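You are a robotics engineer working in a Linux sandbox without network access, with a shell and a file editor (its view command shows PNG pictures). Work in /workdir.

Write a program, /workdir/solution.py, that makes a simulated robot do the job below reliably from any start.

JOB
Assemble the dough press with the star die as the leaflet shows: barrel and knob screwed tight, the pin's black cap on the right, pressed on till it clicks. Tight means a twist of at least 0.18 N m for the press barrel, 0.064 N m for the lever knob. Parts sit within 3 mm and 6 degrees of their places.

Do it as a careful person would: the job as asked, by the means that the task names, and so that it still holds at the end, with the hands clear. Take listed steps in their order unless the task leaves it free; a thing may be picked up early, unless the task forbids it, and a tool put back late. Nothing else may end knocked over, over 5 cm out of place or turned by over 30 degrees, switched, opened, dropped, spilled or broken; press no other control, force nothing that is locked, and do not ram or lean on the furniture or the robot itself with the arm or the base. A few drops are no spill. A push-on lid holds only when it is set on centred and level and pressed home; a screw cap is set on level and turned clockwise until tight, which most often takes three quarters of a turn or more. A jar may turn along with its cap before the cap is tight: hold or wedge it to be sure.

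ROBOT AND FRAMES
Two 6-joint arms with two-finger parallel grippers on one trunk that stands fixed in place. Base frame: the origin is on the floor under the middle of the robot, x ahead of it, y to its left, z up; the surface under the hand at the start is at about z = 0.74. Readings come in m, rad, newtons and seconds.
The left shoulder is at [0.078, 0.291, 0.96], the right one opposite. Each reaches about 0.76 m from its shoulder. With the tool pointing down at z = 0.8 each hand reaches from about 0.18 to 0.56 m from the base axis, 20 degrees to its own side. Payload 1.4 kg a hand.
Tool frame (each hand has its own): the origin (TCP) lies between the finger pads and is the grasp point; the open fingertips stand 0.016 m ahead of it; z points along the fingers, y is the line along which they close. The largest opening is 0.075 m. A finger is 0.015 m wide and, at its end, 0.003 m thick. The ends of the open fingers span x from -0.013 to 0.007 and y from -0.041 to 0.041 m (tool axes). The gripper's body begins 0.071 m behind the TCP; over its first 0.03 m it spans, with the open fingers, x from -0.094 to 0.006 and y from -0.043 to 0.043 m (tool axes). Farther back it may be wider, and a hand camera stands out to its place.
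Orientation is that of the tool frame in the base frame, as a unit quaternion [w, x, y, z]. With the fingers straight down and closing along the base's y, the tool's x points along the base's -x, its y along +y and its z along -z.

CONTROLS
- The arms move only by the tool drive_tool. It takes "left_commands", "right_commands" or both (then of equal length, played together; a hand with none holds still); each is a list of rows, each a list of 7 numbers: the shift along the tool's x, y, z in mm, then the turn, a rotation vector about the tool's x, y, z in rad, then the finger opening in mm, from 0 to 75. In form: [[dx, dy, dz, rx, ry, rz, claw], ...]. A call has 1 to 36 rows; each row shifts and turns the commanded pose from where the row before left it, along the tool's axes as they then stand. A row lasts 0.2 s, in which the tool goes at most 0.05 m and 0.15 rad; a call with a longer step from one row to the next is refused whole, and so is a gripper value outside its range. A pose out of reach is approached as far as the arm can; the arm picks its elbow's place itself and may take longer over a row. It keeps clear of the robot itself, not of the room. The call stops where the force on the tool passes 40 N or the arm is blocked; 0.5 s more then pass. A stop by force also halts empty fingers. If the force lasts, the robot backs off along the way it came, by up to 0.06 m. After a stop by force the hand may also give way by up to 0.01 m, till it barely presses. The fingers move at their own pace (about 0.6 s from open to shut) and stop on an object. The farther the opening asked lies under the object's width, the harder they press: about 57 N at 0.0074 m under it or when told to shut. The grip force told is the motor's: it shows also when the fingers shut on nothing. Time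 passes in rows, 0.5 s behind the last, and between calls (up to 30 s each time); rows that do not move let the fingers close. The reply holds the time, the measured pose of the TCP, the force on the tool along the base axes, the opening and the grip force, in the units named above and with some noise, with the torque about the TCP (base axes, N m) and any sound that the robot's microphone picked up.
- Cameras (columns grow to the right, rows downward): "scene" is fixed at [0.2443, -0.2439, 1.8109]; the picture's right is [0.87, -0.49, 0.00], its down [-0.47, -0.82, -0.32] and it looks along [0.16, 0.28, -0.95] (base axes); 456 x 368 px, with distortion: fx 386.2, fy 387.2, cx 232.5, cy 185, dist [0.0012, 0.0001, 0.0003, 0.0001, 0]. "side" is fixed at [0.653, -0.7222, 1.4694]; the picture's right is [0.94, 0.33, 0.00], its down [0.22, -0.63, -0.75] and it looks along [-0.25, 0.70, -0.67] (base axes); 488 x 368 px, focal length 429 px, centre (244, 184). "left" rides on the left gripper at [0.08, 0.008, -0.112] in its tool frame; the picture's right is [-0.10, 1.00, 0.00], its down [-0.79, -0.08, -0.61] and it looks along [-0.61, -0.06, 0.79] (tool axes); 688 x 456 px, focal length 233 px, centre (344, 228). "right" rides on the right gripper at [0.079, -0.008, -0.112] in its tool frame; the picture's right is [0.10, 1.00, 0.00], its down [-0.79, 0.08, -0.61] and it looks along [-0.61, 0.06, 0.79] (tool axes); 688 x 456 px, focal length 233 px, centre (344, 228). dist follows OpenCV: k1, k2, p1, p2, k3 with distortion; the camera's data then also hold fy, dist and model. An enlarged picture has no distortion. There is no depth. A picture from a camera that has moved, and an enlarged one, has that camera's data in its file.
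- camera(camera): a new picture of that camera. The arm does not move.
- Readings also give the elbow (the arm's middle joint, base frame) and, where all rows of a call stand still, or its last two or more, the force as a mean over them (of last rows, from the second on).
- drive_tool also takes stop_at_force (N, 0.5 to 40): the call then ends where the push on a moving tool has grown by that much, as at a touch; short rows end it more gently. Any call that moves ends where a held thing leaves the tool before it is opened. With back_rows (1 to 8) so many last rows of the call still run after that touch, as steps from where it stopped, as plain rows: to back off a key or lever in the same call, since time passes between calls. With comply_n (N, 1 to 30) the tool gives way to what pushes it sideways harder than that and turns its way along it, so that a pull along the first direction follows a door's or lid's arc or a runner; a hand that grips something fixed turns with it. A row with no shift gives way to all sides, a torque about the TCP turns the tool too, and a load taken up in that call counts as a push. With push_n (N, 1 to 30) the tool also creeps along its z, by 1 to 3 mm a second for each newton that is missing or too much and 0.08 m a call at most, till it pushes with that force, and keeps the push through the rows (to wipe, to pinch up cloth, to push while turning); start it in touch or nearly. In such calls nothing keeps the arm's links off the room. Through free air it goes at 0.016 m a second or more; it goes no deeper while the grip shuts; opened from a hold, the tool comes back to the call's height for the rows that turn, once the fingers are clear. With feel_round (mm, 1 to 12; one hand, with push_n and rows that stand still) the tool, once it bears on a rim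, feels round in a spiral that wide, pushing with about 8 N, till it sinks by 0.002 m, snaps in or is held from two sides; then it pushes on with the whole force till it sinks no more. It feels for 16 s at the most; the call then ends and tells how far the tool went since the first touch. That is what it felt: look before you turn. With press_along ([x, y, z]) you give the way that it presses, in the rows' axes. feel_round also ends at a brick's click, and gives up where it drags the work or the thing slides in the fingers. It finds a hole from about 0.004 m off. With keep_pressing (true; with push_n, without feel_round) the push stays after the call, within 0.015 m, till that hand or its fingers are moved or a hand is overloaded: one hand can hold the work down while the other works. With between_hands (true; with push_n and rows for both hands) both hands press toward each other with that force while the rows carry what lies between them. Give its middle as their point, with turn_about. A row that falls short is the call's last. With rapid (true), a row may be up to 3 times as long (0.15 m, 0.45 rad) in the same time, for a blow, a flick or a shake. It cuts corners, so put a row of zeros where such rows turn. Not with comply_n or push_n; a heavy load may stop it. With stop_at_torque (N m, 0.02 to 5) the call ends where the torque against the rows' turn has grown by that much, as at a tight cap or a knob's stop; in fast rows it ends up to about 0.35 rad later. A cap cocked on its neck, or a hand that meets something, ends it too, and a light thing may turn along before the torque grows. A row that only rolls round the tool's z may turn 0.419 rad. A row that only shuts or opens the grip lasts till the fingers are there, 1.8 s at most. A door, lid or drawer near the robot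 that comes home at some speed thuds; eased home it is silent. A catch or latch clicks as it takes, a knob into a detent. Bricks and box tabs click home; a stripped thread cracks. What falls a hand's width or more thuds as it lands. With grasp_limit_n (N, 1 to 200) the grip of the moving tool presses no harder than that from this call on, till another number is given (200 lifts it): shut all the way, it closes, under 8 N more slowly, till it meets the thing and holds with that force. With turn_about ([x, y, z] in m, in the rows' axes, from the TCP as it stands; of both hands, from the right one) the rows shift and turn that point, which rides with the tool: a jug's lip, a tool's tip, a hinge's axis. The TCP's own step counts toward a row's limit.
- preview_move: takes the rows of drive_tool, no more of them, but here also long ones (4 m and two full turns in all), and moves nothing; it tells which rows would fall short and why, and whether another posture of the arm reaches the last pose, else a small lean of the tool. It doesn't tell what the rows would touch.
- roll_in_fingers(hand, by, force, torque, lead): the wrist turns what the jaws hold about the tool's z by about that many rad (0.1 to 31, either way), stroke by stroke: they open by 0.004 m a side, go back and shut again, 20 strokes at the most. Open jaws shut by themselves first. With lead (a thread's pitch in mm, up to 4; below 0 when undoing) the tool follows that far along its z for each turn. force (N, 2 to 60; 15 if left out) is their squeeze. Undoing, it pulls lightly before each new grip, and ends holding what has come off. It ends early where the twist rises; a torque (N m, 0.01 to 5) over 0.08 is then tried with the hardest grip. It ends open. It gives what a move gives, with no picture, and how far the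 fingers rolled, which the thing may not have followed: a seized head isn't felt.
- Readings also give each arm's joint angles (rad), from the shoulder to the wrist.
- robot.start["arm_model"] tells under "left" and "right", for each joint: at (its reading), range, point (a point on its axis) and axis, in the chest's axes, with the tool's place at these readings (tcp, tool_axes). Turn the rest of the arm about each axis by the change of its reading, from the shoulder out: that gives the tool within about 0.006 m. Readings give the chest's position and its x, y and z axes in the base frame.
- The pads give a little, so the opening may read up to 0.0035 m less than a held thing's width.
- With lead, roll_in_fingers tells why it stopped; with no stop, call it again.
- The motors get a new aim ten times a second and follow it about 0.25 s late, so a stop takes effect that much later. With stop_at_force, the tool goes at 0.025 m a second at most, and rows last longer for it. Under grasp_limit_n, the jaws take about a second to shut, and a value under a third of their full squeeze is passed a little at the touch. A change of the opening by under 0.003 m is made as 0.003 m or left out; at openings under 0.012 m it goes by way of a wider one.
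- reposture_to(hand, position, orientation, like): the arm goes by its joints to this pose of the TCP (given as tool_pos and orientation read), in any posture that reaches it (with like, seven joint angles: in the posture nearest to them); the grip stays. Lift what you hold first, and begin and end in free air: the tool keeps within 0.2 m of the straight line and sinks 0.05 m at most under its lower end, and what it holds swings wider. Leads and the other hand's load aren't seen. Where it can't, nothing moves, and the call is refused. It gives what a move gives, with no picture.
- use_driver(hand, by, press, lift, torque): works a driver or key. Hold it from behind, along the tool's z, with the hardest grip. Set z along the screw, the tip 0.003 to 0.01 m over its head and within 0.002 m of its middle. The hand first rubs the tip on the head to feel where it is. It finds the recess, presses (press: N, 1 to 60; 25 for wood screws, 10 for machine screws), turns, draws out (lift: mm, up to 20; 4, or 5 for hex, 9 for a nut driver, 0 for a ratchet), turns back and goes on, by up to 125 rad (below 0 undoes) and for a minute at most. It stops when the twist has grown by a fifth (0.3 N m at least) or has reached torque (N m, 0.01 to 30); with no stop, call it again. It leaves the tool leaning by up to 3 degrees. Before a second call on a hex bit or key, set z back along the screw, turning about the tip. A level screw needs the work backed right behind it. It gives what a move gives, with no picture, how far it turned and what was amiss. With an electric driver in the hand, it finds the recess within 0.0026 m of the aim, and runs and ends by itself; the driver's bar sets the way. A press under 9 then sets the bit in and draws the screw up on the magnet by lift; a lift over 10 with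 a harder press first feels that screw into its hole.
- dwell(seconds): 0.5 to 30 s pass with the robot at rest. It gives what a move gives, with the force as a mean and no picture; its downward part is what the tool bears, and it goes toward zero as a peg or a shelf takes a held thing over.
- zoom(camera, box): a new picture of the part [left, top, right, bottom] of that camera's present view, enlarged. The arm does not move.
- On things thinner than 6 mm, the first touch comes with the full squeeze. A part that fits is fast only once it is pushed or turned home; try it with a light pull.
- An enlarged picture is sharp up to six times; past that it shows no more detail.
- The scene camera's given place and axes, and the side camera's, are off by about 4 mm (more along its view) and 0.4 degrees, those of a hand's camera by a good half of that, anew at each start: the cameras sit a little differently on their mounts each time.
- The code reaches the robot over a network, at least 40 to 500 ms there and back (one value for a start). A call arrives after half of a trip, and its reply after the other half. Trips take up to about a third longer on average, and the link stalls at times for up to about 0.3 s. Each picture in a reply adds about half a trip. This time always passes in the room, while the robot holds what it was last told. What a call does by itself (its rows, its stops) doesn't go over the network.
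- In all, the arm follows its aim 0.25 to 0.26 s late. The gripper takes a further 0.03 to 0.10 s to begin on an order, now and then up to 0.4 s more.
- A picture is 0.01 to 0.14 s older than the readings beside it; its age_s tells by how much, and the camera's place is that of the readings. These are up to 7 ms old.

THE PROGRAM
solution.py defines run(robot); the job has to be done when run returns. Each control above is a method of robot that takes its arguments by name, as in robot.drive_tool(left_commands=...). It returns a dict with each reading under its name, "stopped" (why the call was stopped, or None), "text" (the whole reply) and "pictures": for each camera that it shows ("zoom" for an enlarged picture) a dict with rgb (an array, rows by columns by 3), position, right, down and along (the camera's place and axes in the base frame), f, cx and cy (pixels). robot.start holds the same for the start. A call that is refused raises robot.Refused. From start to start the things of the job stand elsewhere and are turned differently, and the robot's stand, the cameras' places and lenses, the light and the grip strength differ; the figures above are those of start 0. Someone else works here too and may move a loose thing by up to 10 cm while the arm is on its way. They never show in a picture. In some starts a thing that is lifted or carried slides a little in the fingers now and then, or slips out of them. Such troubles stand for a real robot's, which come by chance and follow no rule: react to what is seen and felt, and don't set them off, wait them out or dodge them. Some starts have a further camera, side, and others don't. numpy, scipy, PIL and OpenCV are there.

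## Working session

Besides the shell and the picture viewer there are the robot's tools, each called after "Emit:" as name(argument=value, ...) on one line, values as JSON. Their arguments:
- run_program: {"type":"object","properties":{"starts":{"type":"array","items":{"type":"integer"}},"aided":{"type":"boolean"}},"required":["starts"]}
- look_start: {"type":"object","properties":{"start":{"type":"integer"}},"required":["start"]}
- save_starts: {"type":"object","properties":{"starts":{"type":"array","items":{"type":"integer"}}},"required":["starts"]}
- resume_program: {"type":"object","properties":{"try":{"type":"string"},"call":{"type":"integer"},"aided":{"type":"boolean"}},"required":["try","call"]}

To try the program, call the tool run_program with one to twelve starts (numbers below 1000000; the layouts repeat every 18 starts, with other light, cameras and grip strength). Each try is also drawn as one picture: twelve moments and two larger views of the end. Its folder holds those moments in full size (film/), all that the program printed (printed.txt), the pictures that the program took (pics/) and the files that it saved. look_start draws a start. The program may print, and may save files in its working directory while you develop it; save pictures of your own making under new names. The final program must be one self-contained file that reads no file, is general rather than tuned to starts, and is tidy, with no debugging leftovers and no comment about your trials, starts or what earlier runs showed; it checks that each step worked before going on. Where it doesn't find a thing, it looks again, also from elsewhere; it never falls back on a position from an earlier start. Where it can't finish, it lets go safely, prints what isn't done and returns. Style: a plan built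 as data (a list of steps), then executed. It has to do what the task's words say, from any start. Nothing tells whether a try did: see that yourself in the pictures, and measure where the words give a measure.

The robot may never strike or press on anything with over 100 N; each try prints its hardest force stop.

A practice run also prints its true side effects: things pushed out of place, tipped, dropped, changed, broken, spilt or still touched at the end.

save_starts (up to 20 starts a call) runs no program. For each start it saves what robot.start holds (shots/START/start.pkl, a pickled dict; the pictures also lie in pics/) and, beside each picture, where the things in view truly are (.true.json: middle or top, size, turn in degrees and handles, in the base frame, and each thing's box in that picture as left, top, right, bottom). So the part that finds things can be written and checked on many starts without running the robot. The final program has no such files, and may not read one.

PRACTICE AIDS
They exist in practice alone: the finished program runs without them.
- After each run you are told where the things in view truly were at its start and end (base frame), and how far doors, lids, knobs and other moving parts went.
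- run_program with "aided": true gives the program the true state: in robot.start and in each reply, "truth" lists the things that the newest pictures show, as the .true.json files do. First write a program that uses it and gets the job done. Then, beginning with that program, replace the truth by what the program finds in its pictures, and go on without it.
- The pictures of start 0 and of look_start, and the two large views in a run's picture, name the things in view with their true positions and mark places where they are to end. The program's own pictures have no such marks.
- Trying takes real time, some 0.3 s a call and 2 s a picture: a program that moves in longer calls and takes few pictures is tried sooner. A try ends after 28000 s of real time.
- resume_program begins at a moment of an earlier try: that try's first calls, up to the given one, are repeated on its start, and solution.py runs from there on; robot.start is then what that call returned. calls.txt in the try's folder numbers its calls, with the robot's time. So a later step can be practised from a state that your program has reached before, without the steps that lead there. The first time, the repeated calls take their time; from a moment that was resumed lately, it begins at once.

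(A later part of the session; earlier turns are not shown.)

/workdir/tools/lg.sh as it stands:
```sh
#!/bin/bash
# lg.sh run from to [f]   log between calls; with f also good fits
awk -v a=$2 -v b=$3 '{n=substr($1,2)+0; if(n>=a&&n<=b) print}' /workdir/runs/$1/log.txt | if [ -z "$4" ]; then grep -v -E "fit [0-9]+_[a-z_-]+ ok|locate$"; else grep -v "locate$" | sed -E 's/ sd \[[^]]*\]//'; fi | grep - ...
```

```bash
cd /workdir; ls runs/038_start13 | grep -v -E "^(cp|tp)_"; cat runs/038_start13/printed.txt; tools/lg.sh 038_start13 405 500 | head -120
```

```text
calls.txt
film
film.png
fits
log.txt
moves.txt
pics
printed.txt
solution.py
start.pkl
[434 680s] trouble with 'set the knob on the stud': the stand is not where it was
[450 713s] trouble with 'set the knob on the stud': the stand is not where it was
[485 773s] trouble with 'set the knob on the stud': the stand is not where it was
end 722 1198s cpu 58
[406 638s] slide right off [-0.7 0.8 0.6]
[407 640s] slide right off [-1. 1.2 2.5]
[408 641s] start_cap right left 
[412 646s] text: heard: snap
[413 648s] squeeze left right [1.1 1.5 21.] 
[416 652s] true stand [478. -41. -104.] believed [482.93 -33.64 -103.93] pin [-0.9 78.1 179.] cap [31.1 77.8 179.]
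[416 652s] STEP 12 set the knob on the stud cpu 39
[417 652s] plan_haul knob .. -> <knob right hold 5 mark 0.63 rest None> 
[426 666s] pick <knob right hold 5 mark 0.63 rest None> 
[434 680s] fit 0158_stand BAD sup 0.68 cov 0.66 n 13 f 285 moved [-1.2 1.6 0.2 0. 0. -0.4] sd [2.9 1.3 0.7 0.3 0.3 2.] sight
[434 680s] TROUBLE the stand is not where it was see_stand<align<start_knob
[434 680s] PRINT trouble with 'set the knob on the stud': the stand is not where it was
[442 700s] survey .. 
[443 700s] STEP 12 set the knob on the stud cpu 41
[443 700s] plan_haul knob .. -> <knob right hold 5 mark 0.61 rest None> 
[449 713s] fit 0163_stand BAD sup 0.67 cov 0.81 n 14 f 302 moved [2.4 1.2 -0.2 -0.2 0.1 0.9] sd [1.6 0.9 0.6 0.3 0.3 0.7] sight
[450 713s] fit 0164_stand BAD sup 0.41 cov 0.65 n 15 f 286 moved [1.6 0.5 -0.1 -0. 0. -1.1] sd [2.9 1.2 0.7 0.3 0.3 1.9] sight
[450 713s] TROUBLE the stand is not where it was see_stand<align<start_knob
[450 713s] PRINT trouble with 'set the knob on the stud': the stand is not where it was
[457 726s] survey .. 
[457 726s] plan_haul knob -> <knob right hold 5 mark 0.51 rest (array([410., -300., 740.]), 0)> 
[466 746s] put_down <knob right hold 5 mark 0.51 rest (array([410., -300., 740.]), 0)> 
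[466 746s] STEP 12 set the knob on the stud cpu 47
[467 746s] plan_haul knob .. -> <knob right hold 5 mark 0.61 rest None> 
[478 761s] pick <knob right hold 5 mark 0.61 rest None> 
[484 773s] fit 0174_stand BAD sup 0.76 cov 0.96 n 15 f 299 moved [1.7 0.9 0. -0.1 0.1 0.8] sd [1.5 0.9 0.6 0.3 0.3 0.6] sight
[485 773s] fit 0175_stand BAD sup 0.68 cov 0.00 n 15 f 282 moved [2.3 1. -0. -0. 0. 0.8] sd [2. 1.1 0.7 0.3 0.3 0.7] sight
[485 773s] TROUBLE the stand is not where it was see_stand<align<start_knob
[485 773s] PRINT trouble with 'set the knob on the stud': the stand is not where it was
[492 787s] survey .. 
[493 787s] STEP 12 set the knob on the stud cpu 49
[493 787s] plan_haul knob .. -> <knob right hold 5 mark 0.58 rest None> 
```

View /workdir/runs/038_start13/film.png

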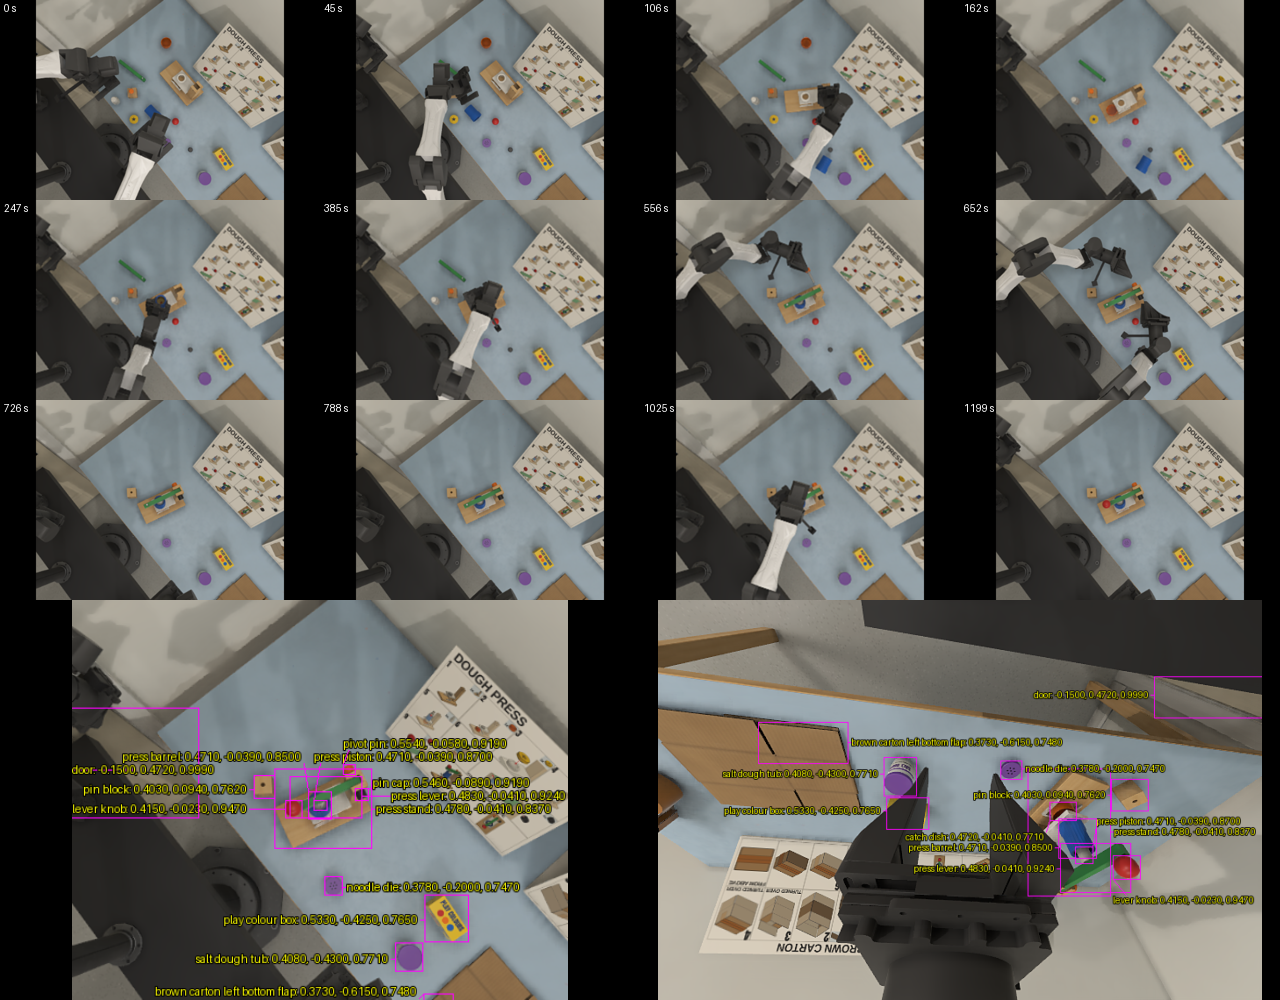

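```bash
cd /workdir; tools/py fv.py 038_start13 3 0.7 157 158 163 164 174 175; tools/lg.sh 038_start13 426 435 f; tools/lg.sh 038_start13 493 530 f | head -50; sed -n 1,258p src/e_vision.py
```

```text
[426 666s] fit 0154_knob ok sup 0.68 cov 0.90 n 242 f 1022 moved [-1.1 1.1 -0.3 -0.7 1.8 0.] see_load
[426 666s] pick <knob right hold 5 mark 0.63 rest None> 
[428 674s] fit 0155_stand ok sup 0.81 cov 0.96 n 18 f 318 moved [0.9 -0. -0.2 -0. 0. -0.4] sight
[429 674s] fit 0156_knob ok sup 0.65 cov 0.94 n 241 f 1032 moved [-0.2 0. -0. 0.1 1. 0.] see_load
[433 680s] fit 0157_stand ok sup 0.42 cov 1.00 n 16 f 301 moved [-0.1 0.9 0.3 -0.1 0. -0.3] sight
[434 680s] fit 0158_stand BAD sup 0.68 cov 0.66 n 13 f 285 moved [-1.2 1.6 0.2 0. 0. -0.4] sight
[434 680s] TROUBLE the stand is not where it was see_stand<align<start_knob
[434 680s] PRINT trouble with 'set the knob on the stud': the stand is not where it was
[493 787s] STEP 12 set the knob on the stud cpu 49
[493 787s] plan_haul knob .. -> <knob right hold 5 mark 0.58 rest None> 
[495 796s] fit 0178_stand ok sup 0.85 cov 0.87 n 71 f 313 moved [0.4 0.1 0.4 0. 0.2 1.] sight
[496 796s] fit 0179_knob ok sup 0.72 cov 0.95 n 242 f 1028 moved [-0. -0. 0. 0. -0.1 -0.] see_load
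[498 798s] fit 0180_stand ok sup 0.83 cov 0.94 n 81 f 297 moved [0.9 1.6 0.8 -0. 0.2 -0.1] sight
[499 798s] fit 0181_knob ok sup 0.72 cov 0.94 n 242 f 1021 moved [0.1 -0. 0. -0. -0.1 0.] see_load
[500 798s] fit 0182_stand ok sup 0.87 cov 0.96 n 80 f 297 moved [0.4 0.7 0.6 -0. 0.2 -0.1] sight
[501 798s] fit 0183_lever ok sup 0.89 cov 0.93 n 345 f 407 moved [-1.5 -0.3 -1.1 0.6 -0.1 -1.3] see_mounted
[502 798s] fit 0184_stand ok sup 0.85 cov 0.94 n 82 f 297 moved [0.2 0.5 0.6 0. 0.2 -0.1] sight
[503 798s] fit 0185_knob ok sup 0.72 cov 0.94 n 242 f 1028 moved [-0. -0.1 0. -0.1 0.1 -0.] see_load
[505 802s] fit 0186_stand ok sup 0.88 cov 0.93 n 89 f 297 moved [-0.3 -1.3 -0.4 0.1 0. 0.2] sight
[506 802s] fit 0187_knob ok sup 0.69 cov 0.94 n 243 f 1028 moved [-0. -0. -0. -0. 0. 0.] see_load
[508 806s] slide right off [-0.9 0.5 1.6]
[508 806s] enter right 6.70 4 -> [421.3 -17.7 932.6 0.1 -0.1 -103.2] 
[509 808s] slide right 2.00 off [-3.1 0.8 6.6]
[509 808s] bottom right -> .. 
[515 820s] stroke right 2.09 .. -> (2.10, ..) T [-0.01 0.08 -0.02] angle 120
[519 824s] fit 0188_stand ok sup 0.87 cov 0.86 n 254 f 476 moved [-1.4 -0.3 0.1 -0. -0.3 -0.9] sight
[520 824s] fit 0189_knob ok sup 0.82 cov 0.94 n 208 f 699 moved [0.7 2.2 0.7 -0.4 0.8 0.] see_mounted
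[520 824s] inspect knob right .. -> (right, [-2. 1.5 6.4 -0.4 0.8 0.]) 
[520 824s] true stand [478. -41. -104.] believed [484.91 -34.28 -104.24] cap [31.3 76.9 179.] knob [-4.4 -65. 214.]
[520 824s] STEP 13 screw the knob tight cpu 50
[520 824s] stroke_plan knob -> (right, [6. 1.6 23.7 168.8 22.2 -45.2], 1.83) 
[522 831s] fit 0190_stand ok sup 0.94 cov 0.91 n 205 f 361 moved [0.5 1.4 -0.1 0. 0.4 0.2] sight
[522 831s] fit 0191_lever ok sup 0.99 cov 0.93 n 226 f 361 moved [-1.5 0.3 -0.5 0.4 0.5 -0.9] see_mounted
[522 831s] fit 0192_knob ok sup 0.98 cov 0.96 n 104 f 361 moved [-0.4 -0.4 -1.2 0.1 -0.1 0.] see_mounted
[522 831s] see_threaded right knob -> ([424. -15.3 934.6 0.4 0.3 -104.1], 6.56) 
[528 844s] stroke right 1.83 .. 0.11 -> (1.83, ..) T [-0.02 0.01 0.03] angle 105


# ---------------------------------------------------------------- pictures

# Each paint as log(red / green), log(blue / green) and log brightness, all relative to the table top.
PAINTS = {"table": (0.0, 0.0, 0.0), "wood": (0.36, -0.5, -0.25), "white": (0.15, -0.11, 0.15),
          "rust": (0.78, -0.68, -0.8), "orange": (0.78, -0.9, -0.35), "yellow": (0.3, -1.4, -0.3),
          "green": (-0.55, -0.52, -0.8), "red": (1.22, -0.1, -0.75), "blue": (-0.55, 0.5, -0.65),
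          "purple": (0.47, 0.55, -0.4), "black": (0.1, -0.05, -1.45), "steel": (0.15, -0.1, -0.3),
          "hand": (0.1, -0.05, -1.1)}
PAINT_INDEX = {name: i for i, name in enumerate(PAINTS)}
PAINT_VALUES = np.array(list(PAINTS.values()))
GREY = np.array([0.13, -0.09])


def colour_features(rgb):
    log = np.log(rgb + 8.0)
    return np.stack([log[..., 0] - log[..., 1], log[..., 2] - log[..., 1], log.mean(-1)], -1)


def likeness(features, paint, palest=0.35):
    """From 0 to 1: how well colours (relative to the table) agree with paints, which gloss pales and shade darkens."""
    tint, wanted = features[..., :2] - GREY, paint[..., :2] - GREY
    square = (wanted ** 2).sum(-1)
    share = np.clip((tint * wanted).sum(-1) / np.maximum(square, 1e-6), palest, 1.5)
    off = ((tint - share[..., None] * wanted) ** 2).sum(-1) / (0.09 + 0.15 * share * np.sqrt(square)) ** 2
    light = features[..., 2] - np.clip(features[..., 2], paint[..., 2] - 1.0, np.maximum(paint[..., 2] + 0.45, -0.45))
    return np.exp(-0.5 * (off + (light / 0.3) ** 2))


class View:
    """A picture with its pinhole camera; at is the camera's pose (x right, y down, z along)."""

    def __init__(self, picture, table=None):
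        self.rgb = picture["rgb"].astype(np.float32)
        axes = np.array([picture["right"], picture["down"], picture["along"]]).T
        self.at = pose(Rotation.from_matrix(axes).as_matrix(), 1000 * np.array(picture["position"]))
        self.f = np.array([picture["f"], picture.get("fy", picture["f"])])
        self.centre = np.array([picture["cx"], picture["cy"]]) - 0.5
        self.size = np.array(self.rgb.shape[1::-1])
        self.table = self.table_colour() if table is None else table

    def table_colour(self):
        pixels = self.pixels(list(itertools.product(range(240, 500, 8), range(-400, 400, 8), [TABLE_Z])))
        features = colour_features(self.sample(pixels[None, self.inside(pixels)])[0])
        features = features[features[:, 2] > np.percentile(features[:, 2], 80) - 0.5]
        blueness = features[:, 1] - features[:, 0]
        return np.median(features[blueness > np.percentile(blueness, 30)], 0)

    @property
    def eye(self):
        return self.at[:3, 3]

    def pixels(self, points):
        p = carry(invert(self.at), points)
        return self.centre + self.f * p[..., :2] / np.maximum(p[..., 2:], 1.0)

    def rays(self, pixels):
        p = (np.asarray(pixels, float) - self.centre) / self.f
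        return unit(np.concatenate([p, np.ones_like(p[..., :1])], -1)) @ self.at[:3, :3].T

    def at_height(self, pixels, z):
        rays = self.rays(pixels)
        return self.eye + rays * ((z - self.eye[2]) / np.minimum(rays[..., 2:], -1e-3))

    def inside(self, pixels, border=3):
        return ((pixels > border) & (pixels < self.size - 1 - border)).all(-1)

    def sample(self, pixels):
        return cv2.remap(self.rgb, pixels.astype(np.float32), None, cv2.INTER_LINEAR, borderMode=cv2.BORDER_REPLICATE)

    def features(self, rgb):
        return colour_features(rgb) - self.table

    def cast(self, bodies, pixels):
        """For each pixel the distance to the nearest of the bodies' shapes, that shape's number and its paint."""
        rays = self.rays(pixels)
        depth, number, paint = np.full(len(rays), np.inf), np.full(len(rays), -1), np.zeros(len(rays), int)
        numbers = itertools.count()
        for body in bodies:
            eye, local = carry(invert(body.at), self.eye), rays @ body.at[:3, :3]
            for shape, index in zip(body.shapes, numbers):
                middle = shape.corners.mean(0)
                room = ((middle - eye) ** 2).sum() - ((shape.corners - middle) ** 2).sum(1).max()
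                near = np.flatnonzero(local @ (middle - eye) > (np.sqrt(room) if room > 0 else -np.inf))
                if len(near):
                    t = shape.hit(eye, local[near])
                    first = near[t < depth[near]]
                    depth[first], number[first], paint[first] = t[t < depth[near]], index, PAINT_INDEX[shape.paint]
        return depth, number, paint

    def cover(self, body, others):
        """How well the picture has a body's colours where it should show, and the share of it that should."""
        pixels = self.pixels(body.corners())
        low, high = np.clip(pixels.min(0), -self.size, 2 * self.size), np.clip(pixels.max(0), -self.size, 2 * self.size)
        grid = np.stack(np.meshgrid(*np.linspace(low, high, 44).T), -1).reshape(-1, 2)
        whole = (self.cast([body], grid)[1] >= 0).sum()
        _, number, paint = self.cast([body] + others, grid)
        shown = (number >= 0) & (number < len(body.shapes)) & self.inside(grid)
        if shown.sum() < 5:
            return 0.0, 0.0
        paint = paint[shown]
        likes = likeness(self.features(self.sample(grid[None, shown])[0]), PAINT_VALUES[paint])
        return float(np.average(likes, weights=(np.bincount(paint)[paint] + 3.0) ** -0.8)), shown.sum() / whole


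def colourless_contrast(paints, inner, outer):
    """Before a wall or the leaflet, white parts stand out by their brightness alone, and steel by its dark rim."""
    lighter = (outer - inner)[..., 2] / 0.12
    contrast = np.abs(lighter) * (paints == PAINT_INDEX["white"])[:, None] + lighter * (paints == PAINT_INDEX["steel"])[:, None]
    return contrast * np.clip((outer[..., 0] - outer[..., 1] - 0.08) / 0.1, 0, 1)


class Outline:
    """The edges of a body that a view should show, and how strongly the picture has them at offsets beside."""

    def __init__(self, view, body, others, reach, spacing=4.0):
        eye = carry(invert(body.at), view.eye)
        step = max(spacing * np.linalg.norm(body.corners().mean(0) - view.eye) / view.f[0], 0.6)
        points, tangents, owners = map(np.concatenate, zip(*[(p, t, np.full(len(p), i)) for i, shape in enumerate(body.shapes)
                                                             for p, t in shape.edges(eye, step)]))
        world = carry(body.at, points)
        pixels = view.pixels(world)
        normals = unit(view.pixels(carry(body.at, points + 0.1 * tangents)) - pixels)[:, ::-1] * [1, -1]
        keep = view.inside(pixels) & ((world - view.eye) @ view.at[:3, 2] > 20)
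        points, tangents, world, pixels, normals, owners = (each[keep] for each in (points, tangents, world, pixels, normals, owners))
        depth, number, paint = (found.reshape(3, -1) for found in
                                view.cast([body] + others, np.concatenate([pixels + k * normals for k in (-2.5, 0, 2.5)])))
        ahead, own = np.linalg.norm(world - view.eye, axis=1) - depth, number == owners
        convex, smooth, steel = np.array([(isinstance(shape, Convex), shape.smooth, shape.paint == "steel")
                                          for shape in body.shapes])[owners].T
        keep = ((ahead[1] < 1.0) | (own[1] & convex)) & ((ahead < 6) | own).all(0) & own.any(0) & ~(smooth & own.all(0))
        self.view, self.reach = view, reach
        self.points, self.pixels, self.normals = points[keep], pixels[keep], normals[keep]
        self.paints = paint[[0, 2]][:, keep]
        # The gleam along a steel shaft mimics its sides, whereas the rims of its end can be trusted.
        steel, end = steel[keep], (steel & (np.abs(tangents[:, 2]) < 0.5))[keep]
        self.by_brightness = (self.paints[0] == self.paints[1]) | end
        self.worth = np.where(end, 1.5, np.where(self.by_brightness | steel, 0.3, 1.0))
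        self.scores, self.offsets = self.search() if keep.any() else np.zeros((2, 0, 2 * reach + 1))

    def search(self):
        steps = np.arange(-self.reach - 3, self.reach + 4)
        line = self.pixels[:, None] + steps[:, None] * self.normals[:, None]
        tangents = self.normals[:, None, ::-1] * [1, -1]
        rgb = np.mean([self.view.sample(line + k * tangents) for k in (-2, -1, 0, 1, 2)], 0)
        slope = np.linalg.norm(rgb[:, 2:] - rgb[:, :-2], axis=2)
        before, peak, after = slope[:, 1:-3], slope[:, 2:-2], slope[:, 3:-1]
        offsets = steps[3:-3] + np.clip(0.5 * (after - before) / np.maximum(2 * peak - before - after, 1e-3), -0.5, 0.5)
        features = self.view.features(0.5 * (rgb[:, 1:] + rgb[:, :-1]))
        a, b = features[:, :-5], features[:, 5:]
        paint_a, paint_b = PAINT_VALUES[self.paints][:, :, None]
        fits = [np.where((index == 0)[:, None], np.maximum(likeness(f, p), 0.7 * (1 - likeness(f, other))), likeness(f, p, 0.2))
                for index, f, p, other in ((self.paints[0], a, paint_a, paint_b), (self.paints[1], b, paint_b, paint_a))]
        wanted = paint_b - paint_a
        wanted[..., 2] *= np.where(np.linalg.norm(wanted[..., :2], axis=-1) < 0.45, 0.2, 0.0)
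        change = ((b - a) * [1, 1, 0.3] * unit(wanted)).sum(2) / (0.05 + 0.15 * np.linalg.norm(wanted, axis=-1))
        for own, beyond, inner, outer in ((*self.paints, a, b), (*self.paints[::-1], b, a)):
            change = np.maximum(change, colourless_contrast(own, inner, outer) * (beyond == 0)[:, None])
        contrast = np.where(self.by_brightness[:, None], np.abs(b - a)[..., 2] / 0.08, change)
        scores = (0.25 + 0.75 * np.sqrt(fits[0] * fits[1])) * np.clip(contrast, 0, 1) * peak / (peak + 5)
        scores *= peak / np.maximum(cv2.dilate(peak, np.ones((1, 7))), 1e-3)
        return scores * (peak >= before) * (peak > after) * self.view.inside(line[:, 3:-3], 1), offsets

    def moved(self, at):
        """How far the edges lie from where they were sought if the body is at this pose."""
        return ((self.view.pixels(carry(at, self.points)) - self.pixels) * self.normals).sum(1)

    def rates(self, at, modes):
        base = self.moved(at)
        return np.stack([(self.moved(at @ step_pose(0.01 * mode)) - base) * 100 for mode in modes], 1)

    def nearest(self, moved, width):
        gaps = self.offsets - moved[:, None]
        merit = self.scores * np.exp(-0.5 * (gaps / width) ** 2)
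        best = np.arange(len(gaps)), merit.argmax(1)
        return gaps[best], merit[best]


def freedom(shifts, turns, frame=None):
    """Ways a body may be off, one row for each: shifts (mm) and turns (degrees) about a frame given in the body's."""
    frame = np.eye(4) if frame is None else frame
    sizes = np.r_[np.broadcast_to(shifts, 3), np.broadcast_to(turns, 3) * DEG]
    return np.array([1000 * step_between(np.eye(4), frame @ step_pose(0.001 * row) @ invert(frame))
                     for row in np.diag(sizes) if row.any()])


def on_its_support(body, shifts, turns):
    """The freedom of a body that stays on the level surface under it."""
    return freedom((shifts, shifts, 0), (0, 0, turns), invert(body.at) @ shift(*body.corners().mean(0)))


def around(bodies, margin):
    corners = np.concatenate([body.corners() for body in bodies])
    return np.concatenate([corners + step for step in margin * np.r_[np.eye(3), -np.eye(3)]])


class Fit:
    """The pose at which a body's edges best meet those in some views."""

    def __init__(self, views, body, modes, others=(), search=True):
        self.views, self.shapes, self.modes, self.others = views, body.shapes, modes, list(others)
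        self.guess, self.amounts, self.support, self.count = body.at, np.zeros(len(modes)), 0.0, 0
        self.covariance = np.eye(len(modes))
        if search:
            self.search()
        for reach, widths in ((8, (4, 3, 2, 2)), (5, (2, 1.5, 1.2, 1, 1))):
            self.refine(reach, widths)
        self.cover, self.shown = views[0].cover(Body(self.shapes, self.at), self.others)
        self.merit = self.support * self.cover ** 0.5
        self.good = self.support > 0.42 and self.count > 15 and self.cover > (0.4 if self.support < 0.7 else 0.25)
        self.likely = self.good or self.count > 15 and (self.support > 0.65 or self.support > 0.3 and self.cover > 0.6)

    @property
    def at(self):
        return self.guess @ step_pose(self.amounts @ self.modes)

    @property
    def remaining(self):
        return self.modes.T @ self.covariance @ self.modes

    def outlines(self, reach, spacing=4.0):
        found = [Outline(view, Body(self.shapes, self.at), self.others, reach, spacing) for view in self.views]
        return [o for o in found if len(o.points) > 3]

    def search(self):
        """Tries many poses within the body's freedom, in rounds that close in on the best."""
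        rng = np.random.default_rng(0)
        for spread in (1.0, 0.4):
            outlines = self.outlines(36, 6.0)
            if not outlines:
                return
            rates = np.concatenate([o.rates(self.at, self.modes) for o in outlines])
            scores = np.concatenate([o.scores * o.worth[:, None] for o in outlines]).astype(np.float32)
            scores = np.pad(scores, ((0, 0), (12, 12)))
            tries, typical = np.zeros((1, len(self.modes))), np.sqrt((rates ** 2).sum(1).mean())
            for size in spread * np.array([1.0, 0.4, 0.15]):
                blur = float(np.clip(0.2 * size * typical, 1.2, 4.0))
                soft = cv2.GaussianBlur(scores, (0, 1), blur) * blur * 2.5
                tries = np.r_[tries, tries[rng.integers(len(tries), size=1500)] + size * rng.normal(size=(1500, len(self.modes)))]
                columns = np.clip(np.rint(tries @ rates.T).astype(int) + 48, 0, 96)
                merit = np.minimum(soft, 0.8)[np.arange(len(soft)), columns].mean(1)
                tries = tries[np.argsort(0.004 * ((tries + self.amounts) ** 2).sum(1) - merit)[:12]]
            self.amounts = self.amounts + tries[0]

    def refine(self, reach, widths):
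        outlines = self.outlines(reach)
        if not outlines:
            self.support = 0.0
            return
        rates = np.concatenate([o.rates(self.at, self.modes) for o in outlines])
        worth = np.concatenate([o.worth for o in outlines])
        for width in widths:
            gaps, merit = map(np.concatenate, zip(*[o.nearest(o.moved(self.at), width) for o in outlines]))
            weights = merit * worth / (1.5 * width) ** 2
            self.covariance = np.linalg.inv(rates.T @ (rates * weights[:, None]) + np.eye(len(self.modes)))
            self.amounts = self.amounts + self.covariance @ (rates.T @ (weights * gaps) - self.amounts)
        self.support, self.count = float(np.average(np.minimum(merit / 0.4, 1), weights=worth)), len(worth)
```

View /workdir/view/a.png

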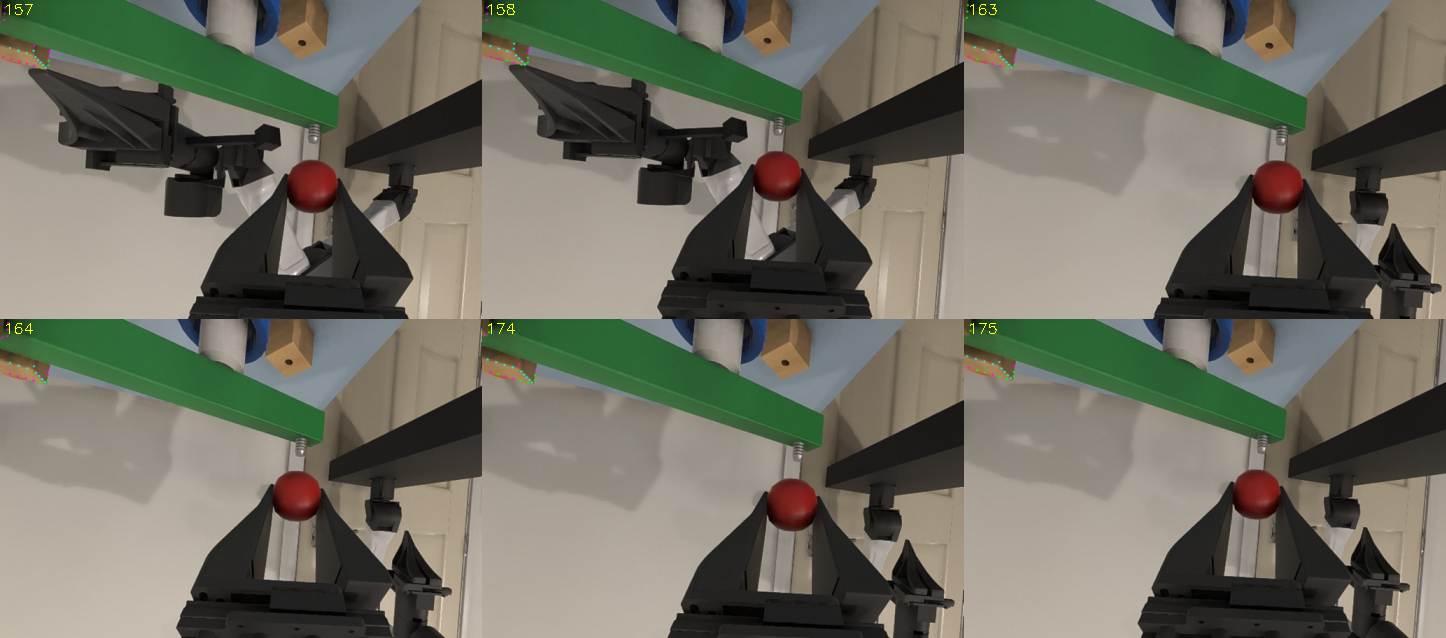

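```bash
cd /workdir; cat src/i_grips.py src/d_parts.py
```

```text
# ---------------------------------------------------------------- how the parts are held

ROLLS = turns(EZ, np.arange(24) * -15 * DEG)
HOVER = 45.0
ACROSS = [sign * tilt for tilt in range(45, 136, 15) for sign in (1, -1)]


def holds(width, point, depth, tilts, liked=25, headings=(0,), dislike=0.0):
    """Ways to hold a part: the middle of the pads, depth along the fingers, meets a point of it."""
    return [(shift(*point) @ down(heading * DEG, tilt * DEG) @ shift(2.5, 0, -depth), width,
             dislike + (0.15 if liked is None else 0.003 * abs(tilt - liked))) for tilt in tilts for heading in headings]


class Handling:
    """The ways to hold a part; those of makeshift only serve to shift it on the table."""

    def __init__(self, ways, makeshift=(), squeeze=30.0, lift=HOVER, spare=26.0, rolls=ROLLS):
        self.holds, self.widths, self.dislike = map(np.array, zip(*ways, *makeshift))
        self.proper = np.arange(len(self.holds)) < len(ways)
        self.squeeze, self.lift, self.rolls = squeeze, lift, rolls
        self.wide, self.slack = min(self.widths[0] + spare, OPEN), self.widths[0] + 12


HANDLING = {
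    "dish": Handling(holds(54, (0, 0, 14), 6, range(0, 51, 10)) + holds(54, (0, 0, 15), 9, range(0, 51, 10), dislike=0.08), squeeze=25.0),
    "die": Handling(holds(43, (0, 0, 11.5), 12, range(0, 46, 5), liked=15)),
    "barrel": Handling(holds(49.5, (0, 0, 50), 4, range(-60, 141, 10))
                       + holds(49.5, (0, 0, 46), 11, range(-60, 141, 10), dislike=0.05), spare=15.0),
    "piston": Handling(holds(24, (0, 0, 67.5), 8, range(0, 101, 10)), holds(35, (0, 0, 25), 9, ACROSS, liked=None), spare=30.0),
    "lever": Handling([way for y in (0, 20, -20) for way in
                       holds(16, (0, y, 11.5), 9, range(-20, 41, 10), headings=(90, -90), dislike=0.001 * abs(y))],
                      holds(8, STUD + 6 * EZ, 12, (15, 30), headings=range(0, 360, 30), dislike=0.25)
                      + holds(8, STUD + 11.5 * EZ, 12, (45, 50, 55, 60, 75, 90, 105), headings=(0, 180), dislike=0.1)
                      + [(shift(z=11) @ turn(EY, side * DEG) @ hold, width, dislike) for side in (90, -90) for hold, width, dislike in
                         holds(22, (0, 0, 1), 10, range(-15, 46, 15), headings=(90, -90))],
                      squeeze=45.0, rolls=ROLLS[:1]),
    "pin": Handling(holds(22, (0, 0, 63), 10, [*range(0, 56, 5), 65, 75, 85]),
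                    holds(22, (0, 0, 62), 11, ACROSS, liked=None), squeeze=60.0, lift=60.0),
    "cap": Handling(holds(22, (0, 0, 11), 10, range(0, 46, 5)) + holds(22, (0, 0, 10), 12, range(60, 91, 10)),
                    holds(22, (0, 0, 9), 12, [*ACROSS, 150, -150], liked=None), squeeze=60.0),
    "knob": Handling(holds(34, (0, 0, 18), 8, range(0, 61, 10), liked=15),
                     holds(34, (0, 0, 17), 9, range(70, 351, 10), liked=None), spare=20.0),
    "stand": Handling(holds(35.6, (0, 79.4, 158), 2, range(-45, 76, 15), liked=0, headings=(0, 180))
                      + holds(40.6, (0, 76, 176), 2, range(-45, 76, 15), liked=0, headings=(90, -90), dislike=0.1)
                      + holds(35.6, (0, 79.4, 125), 3, range(45, 91, 15), liked=45, headings=(0, 180), dislike=0.25),
                      squeeze=60.0, lift=55.0, rolls=ROLLS[:1]),
    "post": Handling([way for z in (105, 120, 135) for way in
                      holds(35.6, (0, 79.4, z), 3, range(20, 101, 10), liked=55, headings=(180,))],
                     squeeze=40.0, spare=22.0, rolls=ROLLS[:1]),
    "press": Handling([(shift(z=70) @ down(0, tilt * DEG) @ shift(-5.5, 0, -16), 0, 0.003 * tilt) for tilt in range(10, 51, 10)]),
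    "nudge": Handling([(shift(0, -2.3, 10) @ down(90 * DEG, tilt * DEG) @ turn(EZ, roll * DEG) @ shift(z=-16), 0, 0.003 * abs(tilt - 40))
                       for tilt in range(25, 66, 10) for roll in (90, -90)], rolls=ROLLS[:1]),
}

# How the parts are let go on the table, the surest way first. Those that lean then drop into the nearest rest.
PUT_DOWN_AS = {name: [UPRIGHT] for name in SEATS} | {
    "barrel": RESTS["barrel"], "piston": RESTS["piston"], "lever": [UPRIGHT, *TOPPLED["lever"]], "pin": RESTS["pin"][1:], "cap": [resting("cap", tilt) for tilt in (0, 90, 110)],
    "knob": [resting("knob", tilt) for tilt in (0, 15, 90, 42)]}
PROPPED = {"pin": [resting("pin", 60)]}


def comfort(*postures):
    """A mark for a set of postures: positive if all of them keep clear of the joints' ends."""
    room = np.min([joint_room(joints) for joints in postures], 0)
    bent = np.nan_to_num(np.abs(postures[0][..., 4:]) @ [0.06, 0.04])
    return np.where(room > 0.07, 0.5 + np.minimum(room, 0.35) - bent, 0.0)


def backed(tools, back, straddling=True):
    """Tool poses that stand back by a vector; fingers that straddle a thing do not shift along the line on which they close."""
    out, closing = tools.copy(), tools[..., :3, 1]
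    out[..., :3, 3] += back - straddling * (closing * back).sum(-1, keepdims=True) * closing
    return out


def rate_stances(cell, arm, tools, back, gap, without=(), tries=24):
    """Marks for tool poses (holds by rolls) that are reached along a line from back; 0 where one cannot be."""
    flat = tools.reshape(-1, 4, 4)
    postures = [arm.joints_for(backed(flat, back * share, gap > 0)) for share in (0, 0.4, 1)]
    marks = comfort(*postures) * (carry_balls(flat, HAND_BALLS) @ [0, 0, 1, -1] > TABLE_Z).all(1)
    rank = np.argsort(np.argsort(-marks.reshape(tools.shape[:2]), 1), 1).ravel()
    marks[rank >= tries] = 0
    for joints in postures:
        left = np.flatnonzero(marks > 0)
        if len(left):
            around, above = cell.clearance(arm, joints[left], gap, without=without, later=True)
            marks[left] = np.where((around > 2) & (above > 1), marks[left] - 0.012 * np.maximum(12 - around, 0) / 2, 0)
    return marks.reshape(tools.shape[:2])


class Stances:
    """For a part at a pose, the best tool pose and its mark for each arm and hold.

    The tool must also be able to turn the part clockwise by sweep steps. After troubles, the marks vary by chance.
    """

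    def __init__(self, cell, name, at, back, gap, without=(), tries=24, sweep=0, hand=None):
        handling, self.at = HANDLING[name], at
        tools = at @ handling.rolls[None] @ handling.holds[:, None]
        marks = np.array([rate_stances(cell, arm, tools, back, gap, without, tries)
                          if hand in (None, arm.hand) and arm.part in (None, name) else np.zeros(tools.shape[:2])
                          for arm in cell.arms.values()])
        marks = np.min([np.roll(marks, -i, 2) for i in range(sweep + 1)], 0)
        marks *= 1 - 0.05 * min(cell.troubles, 4) * cell.random.random(marks.shape)
        self.marks = np.where(marks.max(2) > 0, marks.max(2) - handling.dislike, 0)
        self.tools = tools[np.arange(len(tools)), marks.argmax(2)]


def pick_stances(cell, name):
    return Stances(cell, name, cell.loose[name], HANDLING[name].lift * EZ, HANDLING[name].wide)


def stances_at_stand(cell, name, at, back, gap, **options):
    """The stances for a pose and a way back from it that are given in the stand's frame."""
    return Stances(cell, name, cell.stand @ at, cell.stand[:3, :3] @ back, gap, **options)


def best_stance(cell, purpose, name, at, back, gap, **options):
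    """The best arm for work at a pose in the stand's frame, and its tool pose relative to that one."""
    def plan():
        stances = stances_at_stand(cell, name, at, back, gap, **options)
        index = np.unravel_index(stances.marks.argmax(), stances.marks.shape)
        if stances.marks[index] <= 0:
            return None
        return list(cell.arms.values())[index[0]], invert(stances.at) @ stances.tools[index]

    return planned(purpose, plan)


def in_the_way(cell, name):
    """What a part that is put down has to keep clear of, the way of the dish into the stand included."""
    lane = Body([Block("white", (-45, 45), (-170, -100), (0, 60))], cell.stand)
    return cell.bodies([name]) + cell.clutter + cell.reserved + [cell.backdrop, ROOM] + [lane] * ("dish" not in cell.mounted)


def free_spots(cell, name, radius):
    """Places where a part can be put down for a new grip: one near each arm and one between them."""
    grid = np.array(list(itertools.product(range(290, 561, 15), range(-330, 331, 15), [TABLE_Z + 12])), float)
    room = np.min([thing.gaps(points_as_balls(grid, radius + 25.0)) for thing in in_the_way(cell, name)], 0)
    room = np.minimum(room, on_grid(cell.inland, grid) - radius - 40)
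    reach = np.array([np.hypot(grid[:, 0] - 60, grid[:, 1] - 300 * side) for side in SIDES.values()])
    strains = [np.abs(reach[0] - 350), np.abs(reach[1] - 350), reach.max(0) - 350]
    return [grid[np.argmax(np.minimum(room, 20) + 10 * np.minimum(room + 12, 0) - 0.25 * strain), :2] for strain in strains]


def resting_places(cell, name, rests):
    """The stances at poses in which a part can be put down, each with the marks for taking it up again there."""
    radius = {"lever": 60, "barrel": 35, "pin": 35, "piston": 30}.get(name, 22)
    things, places = in_the_way(cell, name), []
    for (x, y), rest in itertools.product(free_spots(cell, name, radius), rests):
        settled = nearest_rest(name, rest)
        for yaw in [0] if is_round(name, rest) else np.arange(0, 360, 30 if name in ("cap", "knob") else 20) * DEG:
            spot = on_table(x, y, yaw)
            if min(thing.gaps(Body(SHAPES[name], spot @ rest).balls()).min() for thing in things) > 10:
                stances = [Stances(cell, name, spot @ at, HOVER * EZ, HANDLING[name].wide, [name], tries=2)
                           for at in ([rest] if np.allclose(rest, settled) else [rest, settled])]
                place = stances[0]
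                place.settled, place.onward = spot @ settled, stances[-1].marks
                place.trust = 0.75 if name == "barrel" or rest is rests[0] else 0.6
                places.append(place)
    return places


class Haul:
    """One arm's way with a part: the hold, the tool poses at both ends, and where it rests if this is not yet its seat."""

    def __init__(self, cell, name, start, end, marks, rest=None):
        index = np.unravel_index(marks.argmax(), marks.shape)
        self.name, self.arm, self.hold, self.mark = name, list(cell.arms.values())[index[0]], index[1], marks.max()
        self.start, self.end, self.rest = start.tools[index] if start else None, end.tools[index], rest


def plan_haul(cell, name, seat=None, rests=None):
    """The next haul that brings a part to the stances at its seat, by way of up to two rests; with no seat, to any rest."""
    handling, holder = HANDLING[name], cell.holder(name)
    if holder:
        start, first = None, np.outer([arm is holder for arm in cell.arms.values()], np.arange(len(handling.holds)) == holder.hold)
    elif name in cell.loose:
        start = pick_stances(cell, name)
        first = start.marks
    else:
        raise Trouble(f"the {name} is lost")
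    hauls, onward = [], seat.marks * handling.proper if seat else np.ones(first.shape)
    if first.max() <= 0 or onward.max() <= 0:
        return None
    if seat:
        hauls.append(Haul(cell, name, start, seat, np.minimum(first, onward) * (0.1 if holder and is_askew(holder) else 1)))
        if hauls[0].mark > 0.4:
            return hauls[0]
    rests = resting_places(cell, name, rests or PUT_DOWN_AS[name])
    for _ in range(2 if seat else 1):
        through = [np.minimum(rest.marks, np.minimum(rest.onward, onward).max()) * rest.trust for rest in rests]
        hauls += [Haul(cell, name, start, rest, np.minimum(first, marks), rest) for rest, marks in zip(rests, through)]
        onward = np.max(through + [onward], 0)
    return max((haul for haul in hauls if haul.mark > 0), key=lambda haul: haul.mark, default=None)


def is_askew(arm):
    """Whether a held part has slid far from its hold."""
    hold = HANDLING[arm.part].holds[arm.hold]
    grip = invert(arm.load.at)
    if arm.part == "lever":
        return np.linalg.norm(step_between(hold, grip) * [1, 1, 1, 30, 30, 30]) > 10
    return abs(grip[2, 3] - hold[2, 3]) > 7 or angle_between(grip[2, :3], hold[2, :3]) > 18 * DEG


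# ---------------------------------------------------------------- the parts and the hand

# The stand's frame lies under the middle of its base, with y toward the post and x to the leaflet's right.
BASE_TOP, NECK_TOP, SLOT_FLOOR, POST_TOP = 19.6, 83.9, 168.5, 194.0
BASE_HALF = np.array([55, 107.5])
NECK_Y, POST_Y, POST_HALF, SLOT_HALF, SLOT_END = -7.8, (61.6, 97.2), 20.3, 8.45, 89.8
PIVOT, PIN_SHAFT = np.array([0, 77.8, 179.5]), 54.2
STUD = np.array([0, -69.8, 22.0])

# Each loose part has its frame under the middle of its foot, with z along its axis.
SHAPES = {
    "stand": [Block("wood", (-55, 55), (-107.5, 107.5), (2.7, BASE_TOP), 2.0),
              Block("wood", (-20.1, 20.1), POST_Y, (BASE_TOP, SLOT_FLOOR), 1.2),
              Block("wood", (-POST_HALF, -SLOT_HALF), POST_Y, (SLOT_FLOOR, POST_TOP), 0.8),
              Block("wood", (SLOT_HALF, POST_HALF), POST_Y, (SLOT_FLOOR, POST_TOP), 0.8),
              Block("wood", (-SLOT_HALF, SLOT_HALF), (SLOT_END, POST_Y[1]), (SLOT_FLOOR, POST_TOP)),
              Block("white", (-30.9, 30.9), (-38.6, POST_Y[0]), (60, 71.9)),
              Turned("white", [(14.8, 71.9), (21.9, 71.9), (21.9, 83), (16.5, NECK_TOP), (14.8, 82.4)], shift(y=NECK_Y), (2, 4)),
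              Block("white", (28.5, 35.5), (-39.5, 26.5), (BASE_TOP, 25.6), plain=True),
              Block("white", (-35.5, -28.5), (-39.5, 26.5), (BASE_TOP, 25.6), plain=True),
              Block("white", (-28.5, 28.5), (20.3, 26.5), (BASE_TOP, 25.6), plain=True)],
    "dish": [Turned("rust", [(0, 0), (26.8, 0), (27, 21.4), (24.9, 21.4), (24.9, 2.5), (0, 2.5)], rims=(1, 2, 3))],
    "die": [Turned("yellow", [(0, 0), (14.4, 0), (14.4, 6), (21.5, 6), (21.5, 14), (20.5, 15), (0, 15)], rims=(3, 4, 5))],
    "barrel": [Turned("blue", [(22.8, 0), (27, 0), (27, 22), (24.6, 25), (24.6, 69.7), (18, 69.7), (18, 20), (22.8, 20)],
                      rims=(0, 1, 4, 5))],
    "piston": [Turned("white", [(0, 0), (16, 0), (17.4, 1.5), (17.4, 42), (12.1, 42), (12.1, 72), (9, 75), (0, 75)],
                      rims=(1, 2, 3, 5, 6))],
    "lever": [Block("green", (-7.95, 7.95), (-84, 84), (0, STUD[2]), 0.9),
              Turned("steel", [(0, 0), (3.9, 0), (3.9, 10.7), (0, 10.7)], shift(*STUD), (2,))],
    "pin": [Turned("steel", [(0, -0.3), (2.45, -0.3), (4, 1.2), (4, PIN_SHAFT), (0, PIN_SHAFT)], rims=(1, 2)),
            Turned("orange", [(0, PIN_SHAFT), (9.85, PIN_SHAFT), (10.85, PIN_SHAFT + 1), (10.85, 68.1), (8.9, 70), (0, 70)],
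                   rims=(1, 2, 3, 4))],
    "cap": [Turned("black", [(0, 0), (9.8, 0), (10.8, 1), (10.8, 16.1), (9, 18.1), (0, 18.1)], rims=(1, 2, 3, 4))],
    "knob": [Turned("red", [(0, 0), (8.8, 0), (14.7, 5.4), (17.1, 12.3), (17.1, 21.3), (14.9, 28.2), (9.2, 33.3), (0, 33.3)],
                    smooth=True)],
    "block": [Block("wood", (-22, 22), (-22, 22), (0, 44.7), 1.0)],
}
SHAPES["noodle die"] = [Turned("purple", SHAPES["die"][0].profile, rims=(3, 4, 5))]


def resting(name, degrees):
    """The pose of a part that is tilted about its y and touches a level surface, with its middle over the origin."""
    tilt = turn(EY, degrees * DEG)
    points = carry(tilt, np.concatenate([shape.section for shape in SHAPES[name]]))
    return shift(-carry(tilt, telltale(name).corners.mean(0))[0], 0, -points[:, 2].min()) @ tilt


def telltale(name):
    """The shape by whose paint a thing is sought."""
    return SHAPES[name][-1 if name == "pin" else 0]


# How the things rest when they are laid out, in the order in which they are sought, and how they may after a fall.
UPRIGHT, IN_BLOCK = np.eye(4), shift(z=5)
RESTS = {"stand": [UPRIGHT], "pin": [IN_BLOCK, resting("pin", 82.6)], "block": [UPRIGHT], "dish": [UPRIGHT], "die": [UPRIGHT],
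         "barrel": [UPRIGHT, resting("barrel", 93)], "piston": [UPRIGHT, resting("piston", 90)], "lever": [UPRIGHT],
         "cap": [UPRIGHT], "knob": [UPRIGHT], "noodle die": [UPRIGHT]}
TOPPLED = {name: [resting(name, tilt) for tilt in tilts] for name, tilts in
           {"barrel": [180], "lever": [90, -90], "cap": [90, 180], "knob": [42, 71, 90, 109, 138, 180]}.items()}


def nearest_rest(name, at):
    return max(RESTS[name] + TOPPLED.get(name, []), key=lambda rest: rest[2, :3] @ at[2, :3])


def is_round(name, at):
    """Whether a thing at this pose looks the same from all sides."""
    return isinstance(SHAPES[name][0], Turned) and abs(at[2, 2]) > 0.99


def showing(name, at):
    """A loose thing without the piece of it that is sunk in its block."""
    return Body(SHAPES[name][1:] if name == "pin" and at[2, 2] > 0.9 else SHAPES[name], at)


# Where each part ends, in the stand's frame.
SEATS = {
    "dish": shift(0, -7, BASE_TOP),
    "die": shift(0, NECK_Y, NECK_TOP - 6),
    "barrel": shift(0, NECK_Y, 74.2),
    "piston": shift(0, NECK_Y, NECK_TOP + 9),
    "lever": shift(0, SLOT_END - 84, SLOT_FLOOR),
    "pin": shift(*PIVOT) @ turn(EY, -90 * DEG) @ shift(z=POST_HALF - PIN_SHAFT),
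    "cap": shift(*PIVOT) @ turn(EY, 90 * DEG) @ shift(z=POST_HALF),
    "knob": shift(0, SLOT_END - 84, SLOT_FLOOR) @ shift(*STUD),
}

# How far each part may be off its seat once it is in: shifts (mm) and turns (degrees) in its own frame.
PLAY = {"dish": ((2, 4, 0.3), (0.5, 0.5, 0)), "die": ((0.7, 0.7, 2), (2, 2, 0)), "barrel": ((0.7, 0.7, 2), (1.5, 1.5, 0)),
        "piston": ((0.7, 0.7, 4), (1, 1, 0)), "lever": ((0.5, 2.5, 0.4), (0.7, 0.5, 2)), "pin": ((0.5, 0.5, 3), (1, 1, 0)),
        "cap": ((0.5, 0.5, 3), (1, 1, 0)), "knob": ((0.6, 0.6, 2), (1, 1, 0))}

# Sections of a finger: z, its x from and to, and its thickness at these two edges.
FINGER = np.array([(16, -6.5, 5.5, 3, 3), (-19, -40, 6, 6, 14), (-43, -86, 6, 10, 26), (-66, -92, 6, 14, 33)], float)
HAND_BALLS = np.array([(x, y, -80, 18) for x in (-82, -57, -32, -7) for y in (-34, -11, 11, 34)]
                      + [(-75, y, -95, 22) for y in (-14, 14)] + [(-44, 0, z, 38) for z in (-110, -140, -170)]
                      + [(x, 0, -122, 14) for x in (5, 25, 45, 65)] + [(88, 0, -123, 27)], float)


def finger_section(z):
    low, high, thin, thick = [np.interp(-z, -FINGER[:, 0], column) for column in FINGER[:, 1:].T]
    return np.array([(low, 0, z), (high, 0, z), (high, thick, z), (low, thin, z)])


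def finger_skin():
    points = []
    for z in (16, 10, 4, -3, -11, -21, -33, -45, -56, -66):
        corners = finger_section(z)
        for a, b in zip(corners, np.roll(corners, -1, 0)):
            points += list(np.linspace(a, b, 1 + int(np.linalg.norm(b - a) / (11 - z / 8)), endpoint=False))
    return np.array(points)


FINGER_SKIN = finger_skin()


def hand_balls(gap):
    """Balls that cover the hand, in the tool frame, with its fingers this far apart."""
    skin = np.c_[FINGER_SKIN + [0, gap / 2, 0], np.clip(-FINGER_SKIN[:, 2] / 20, 0, 3)]
    return np.r_[skin, skin * [1, -1, 1, 1], HAND_BALLS]


def hand_shapes(gap):
    """The hand as far as it hides things from its own camera."""
    pieces = [np.r_[finger_section(a), finger_section(b)] + [0, gap / 2, 0] for a, b in zip(FINGER[:, 0], FINGER[1:, 0])]
    return ([Convex("hand", piece * [1, sign, 1]) for sign in (-1, 1) for piece in pieces]
            + [Block("hand", (-96, 8), (-48, 48), (-101, -64), plain=True)])


def link_balls(frames):
    """Balls that cover the links, for a stack of joint frames."""
    local = [(1, [(0, 0, z, 48) for z in (130, 200, 264)]), (2, [(x, 0, 55, 50) for x in (50, 115, 180, 245)]),
             (3, [(40, 0, 40, 48), (74, 0, 65, 48), (74, 0, 0, 45)])]
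    return np.concatenate([carry_balls(frames[i], np.array(balls, float)) for i, balls in local], -2)


# The robot's own plate and pole with the margin that it keeps from them, and the wall with its door on the left.
ROOM = Body([Block("hand", (-60, 167), (-410, 410), (820, 917)), Block("hand", (-55, 55), (-55, 55), (897, 1500)),
             Block("white", (-400, 1000), (468, 600), (0, 1800)), Block("white", (-400, 200), (395, 600), (995, 1050))],
            np.eye(4))
```

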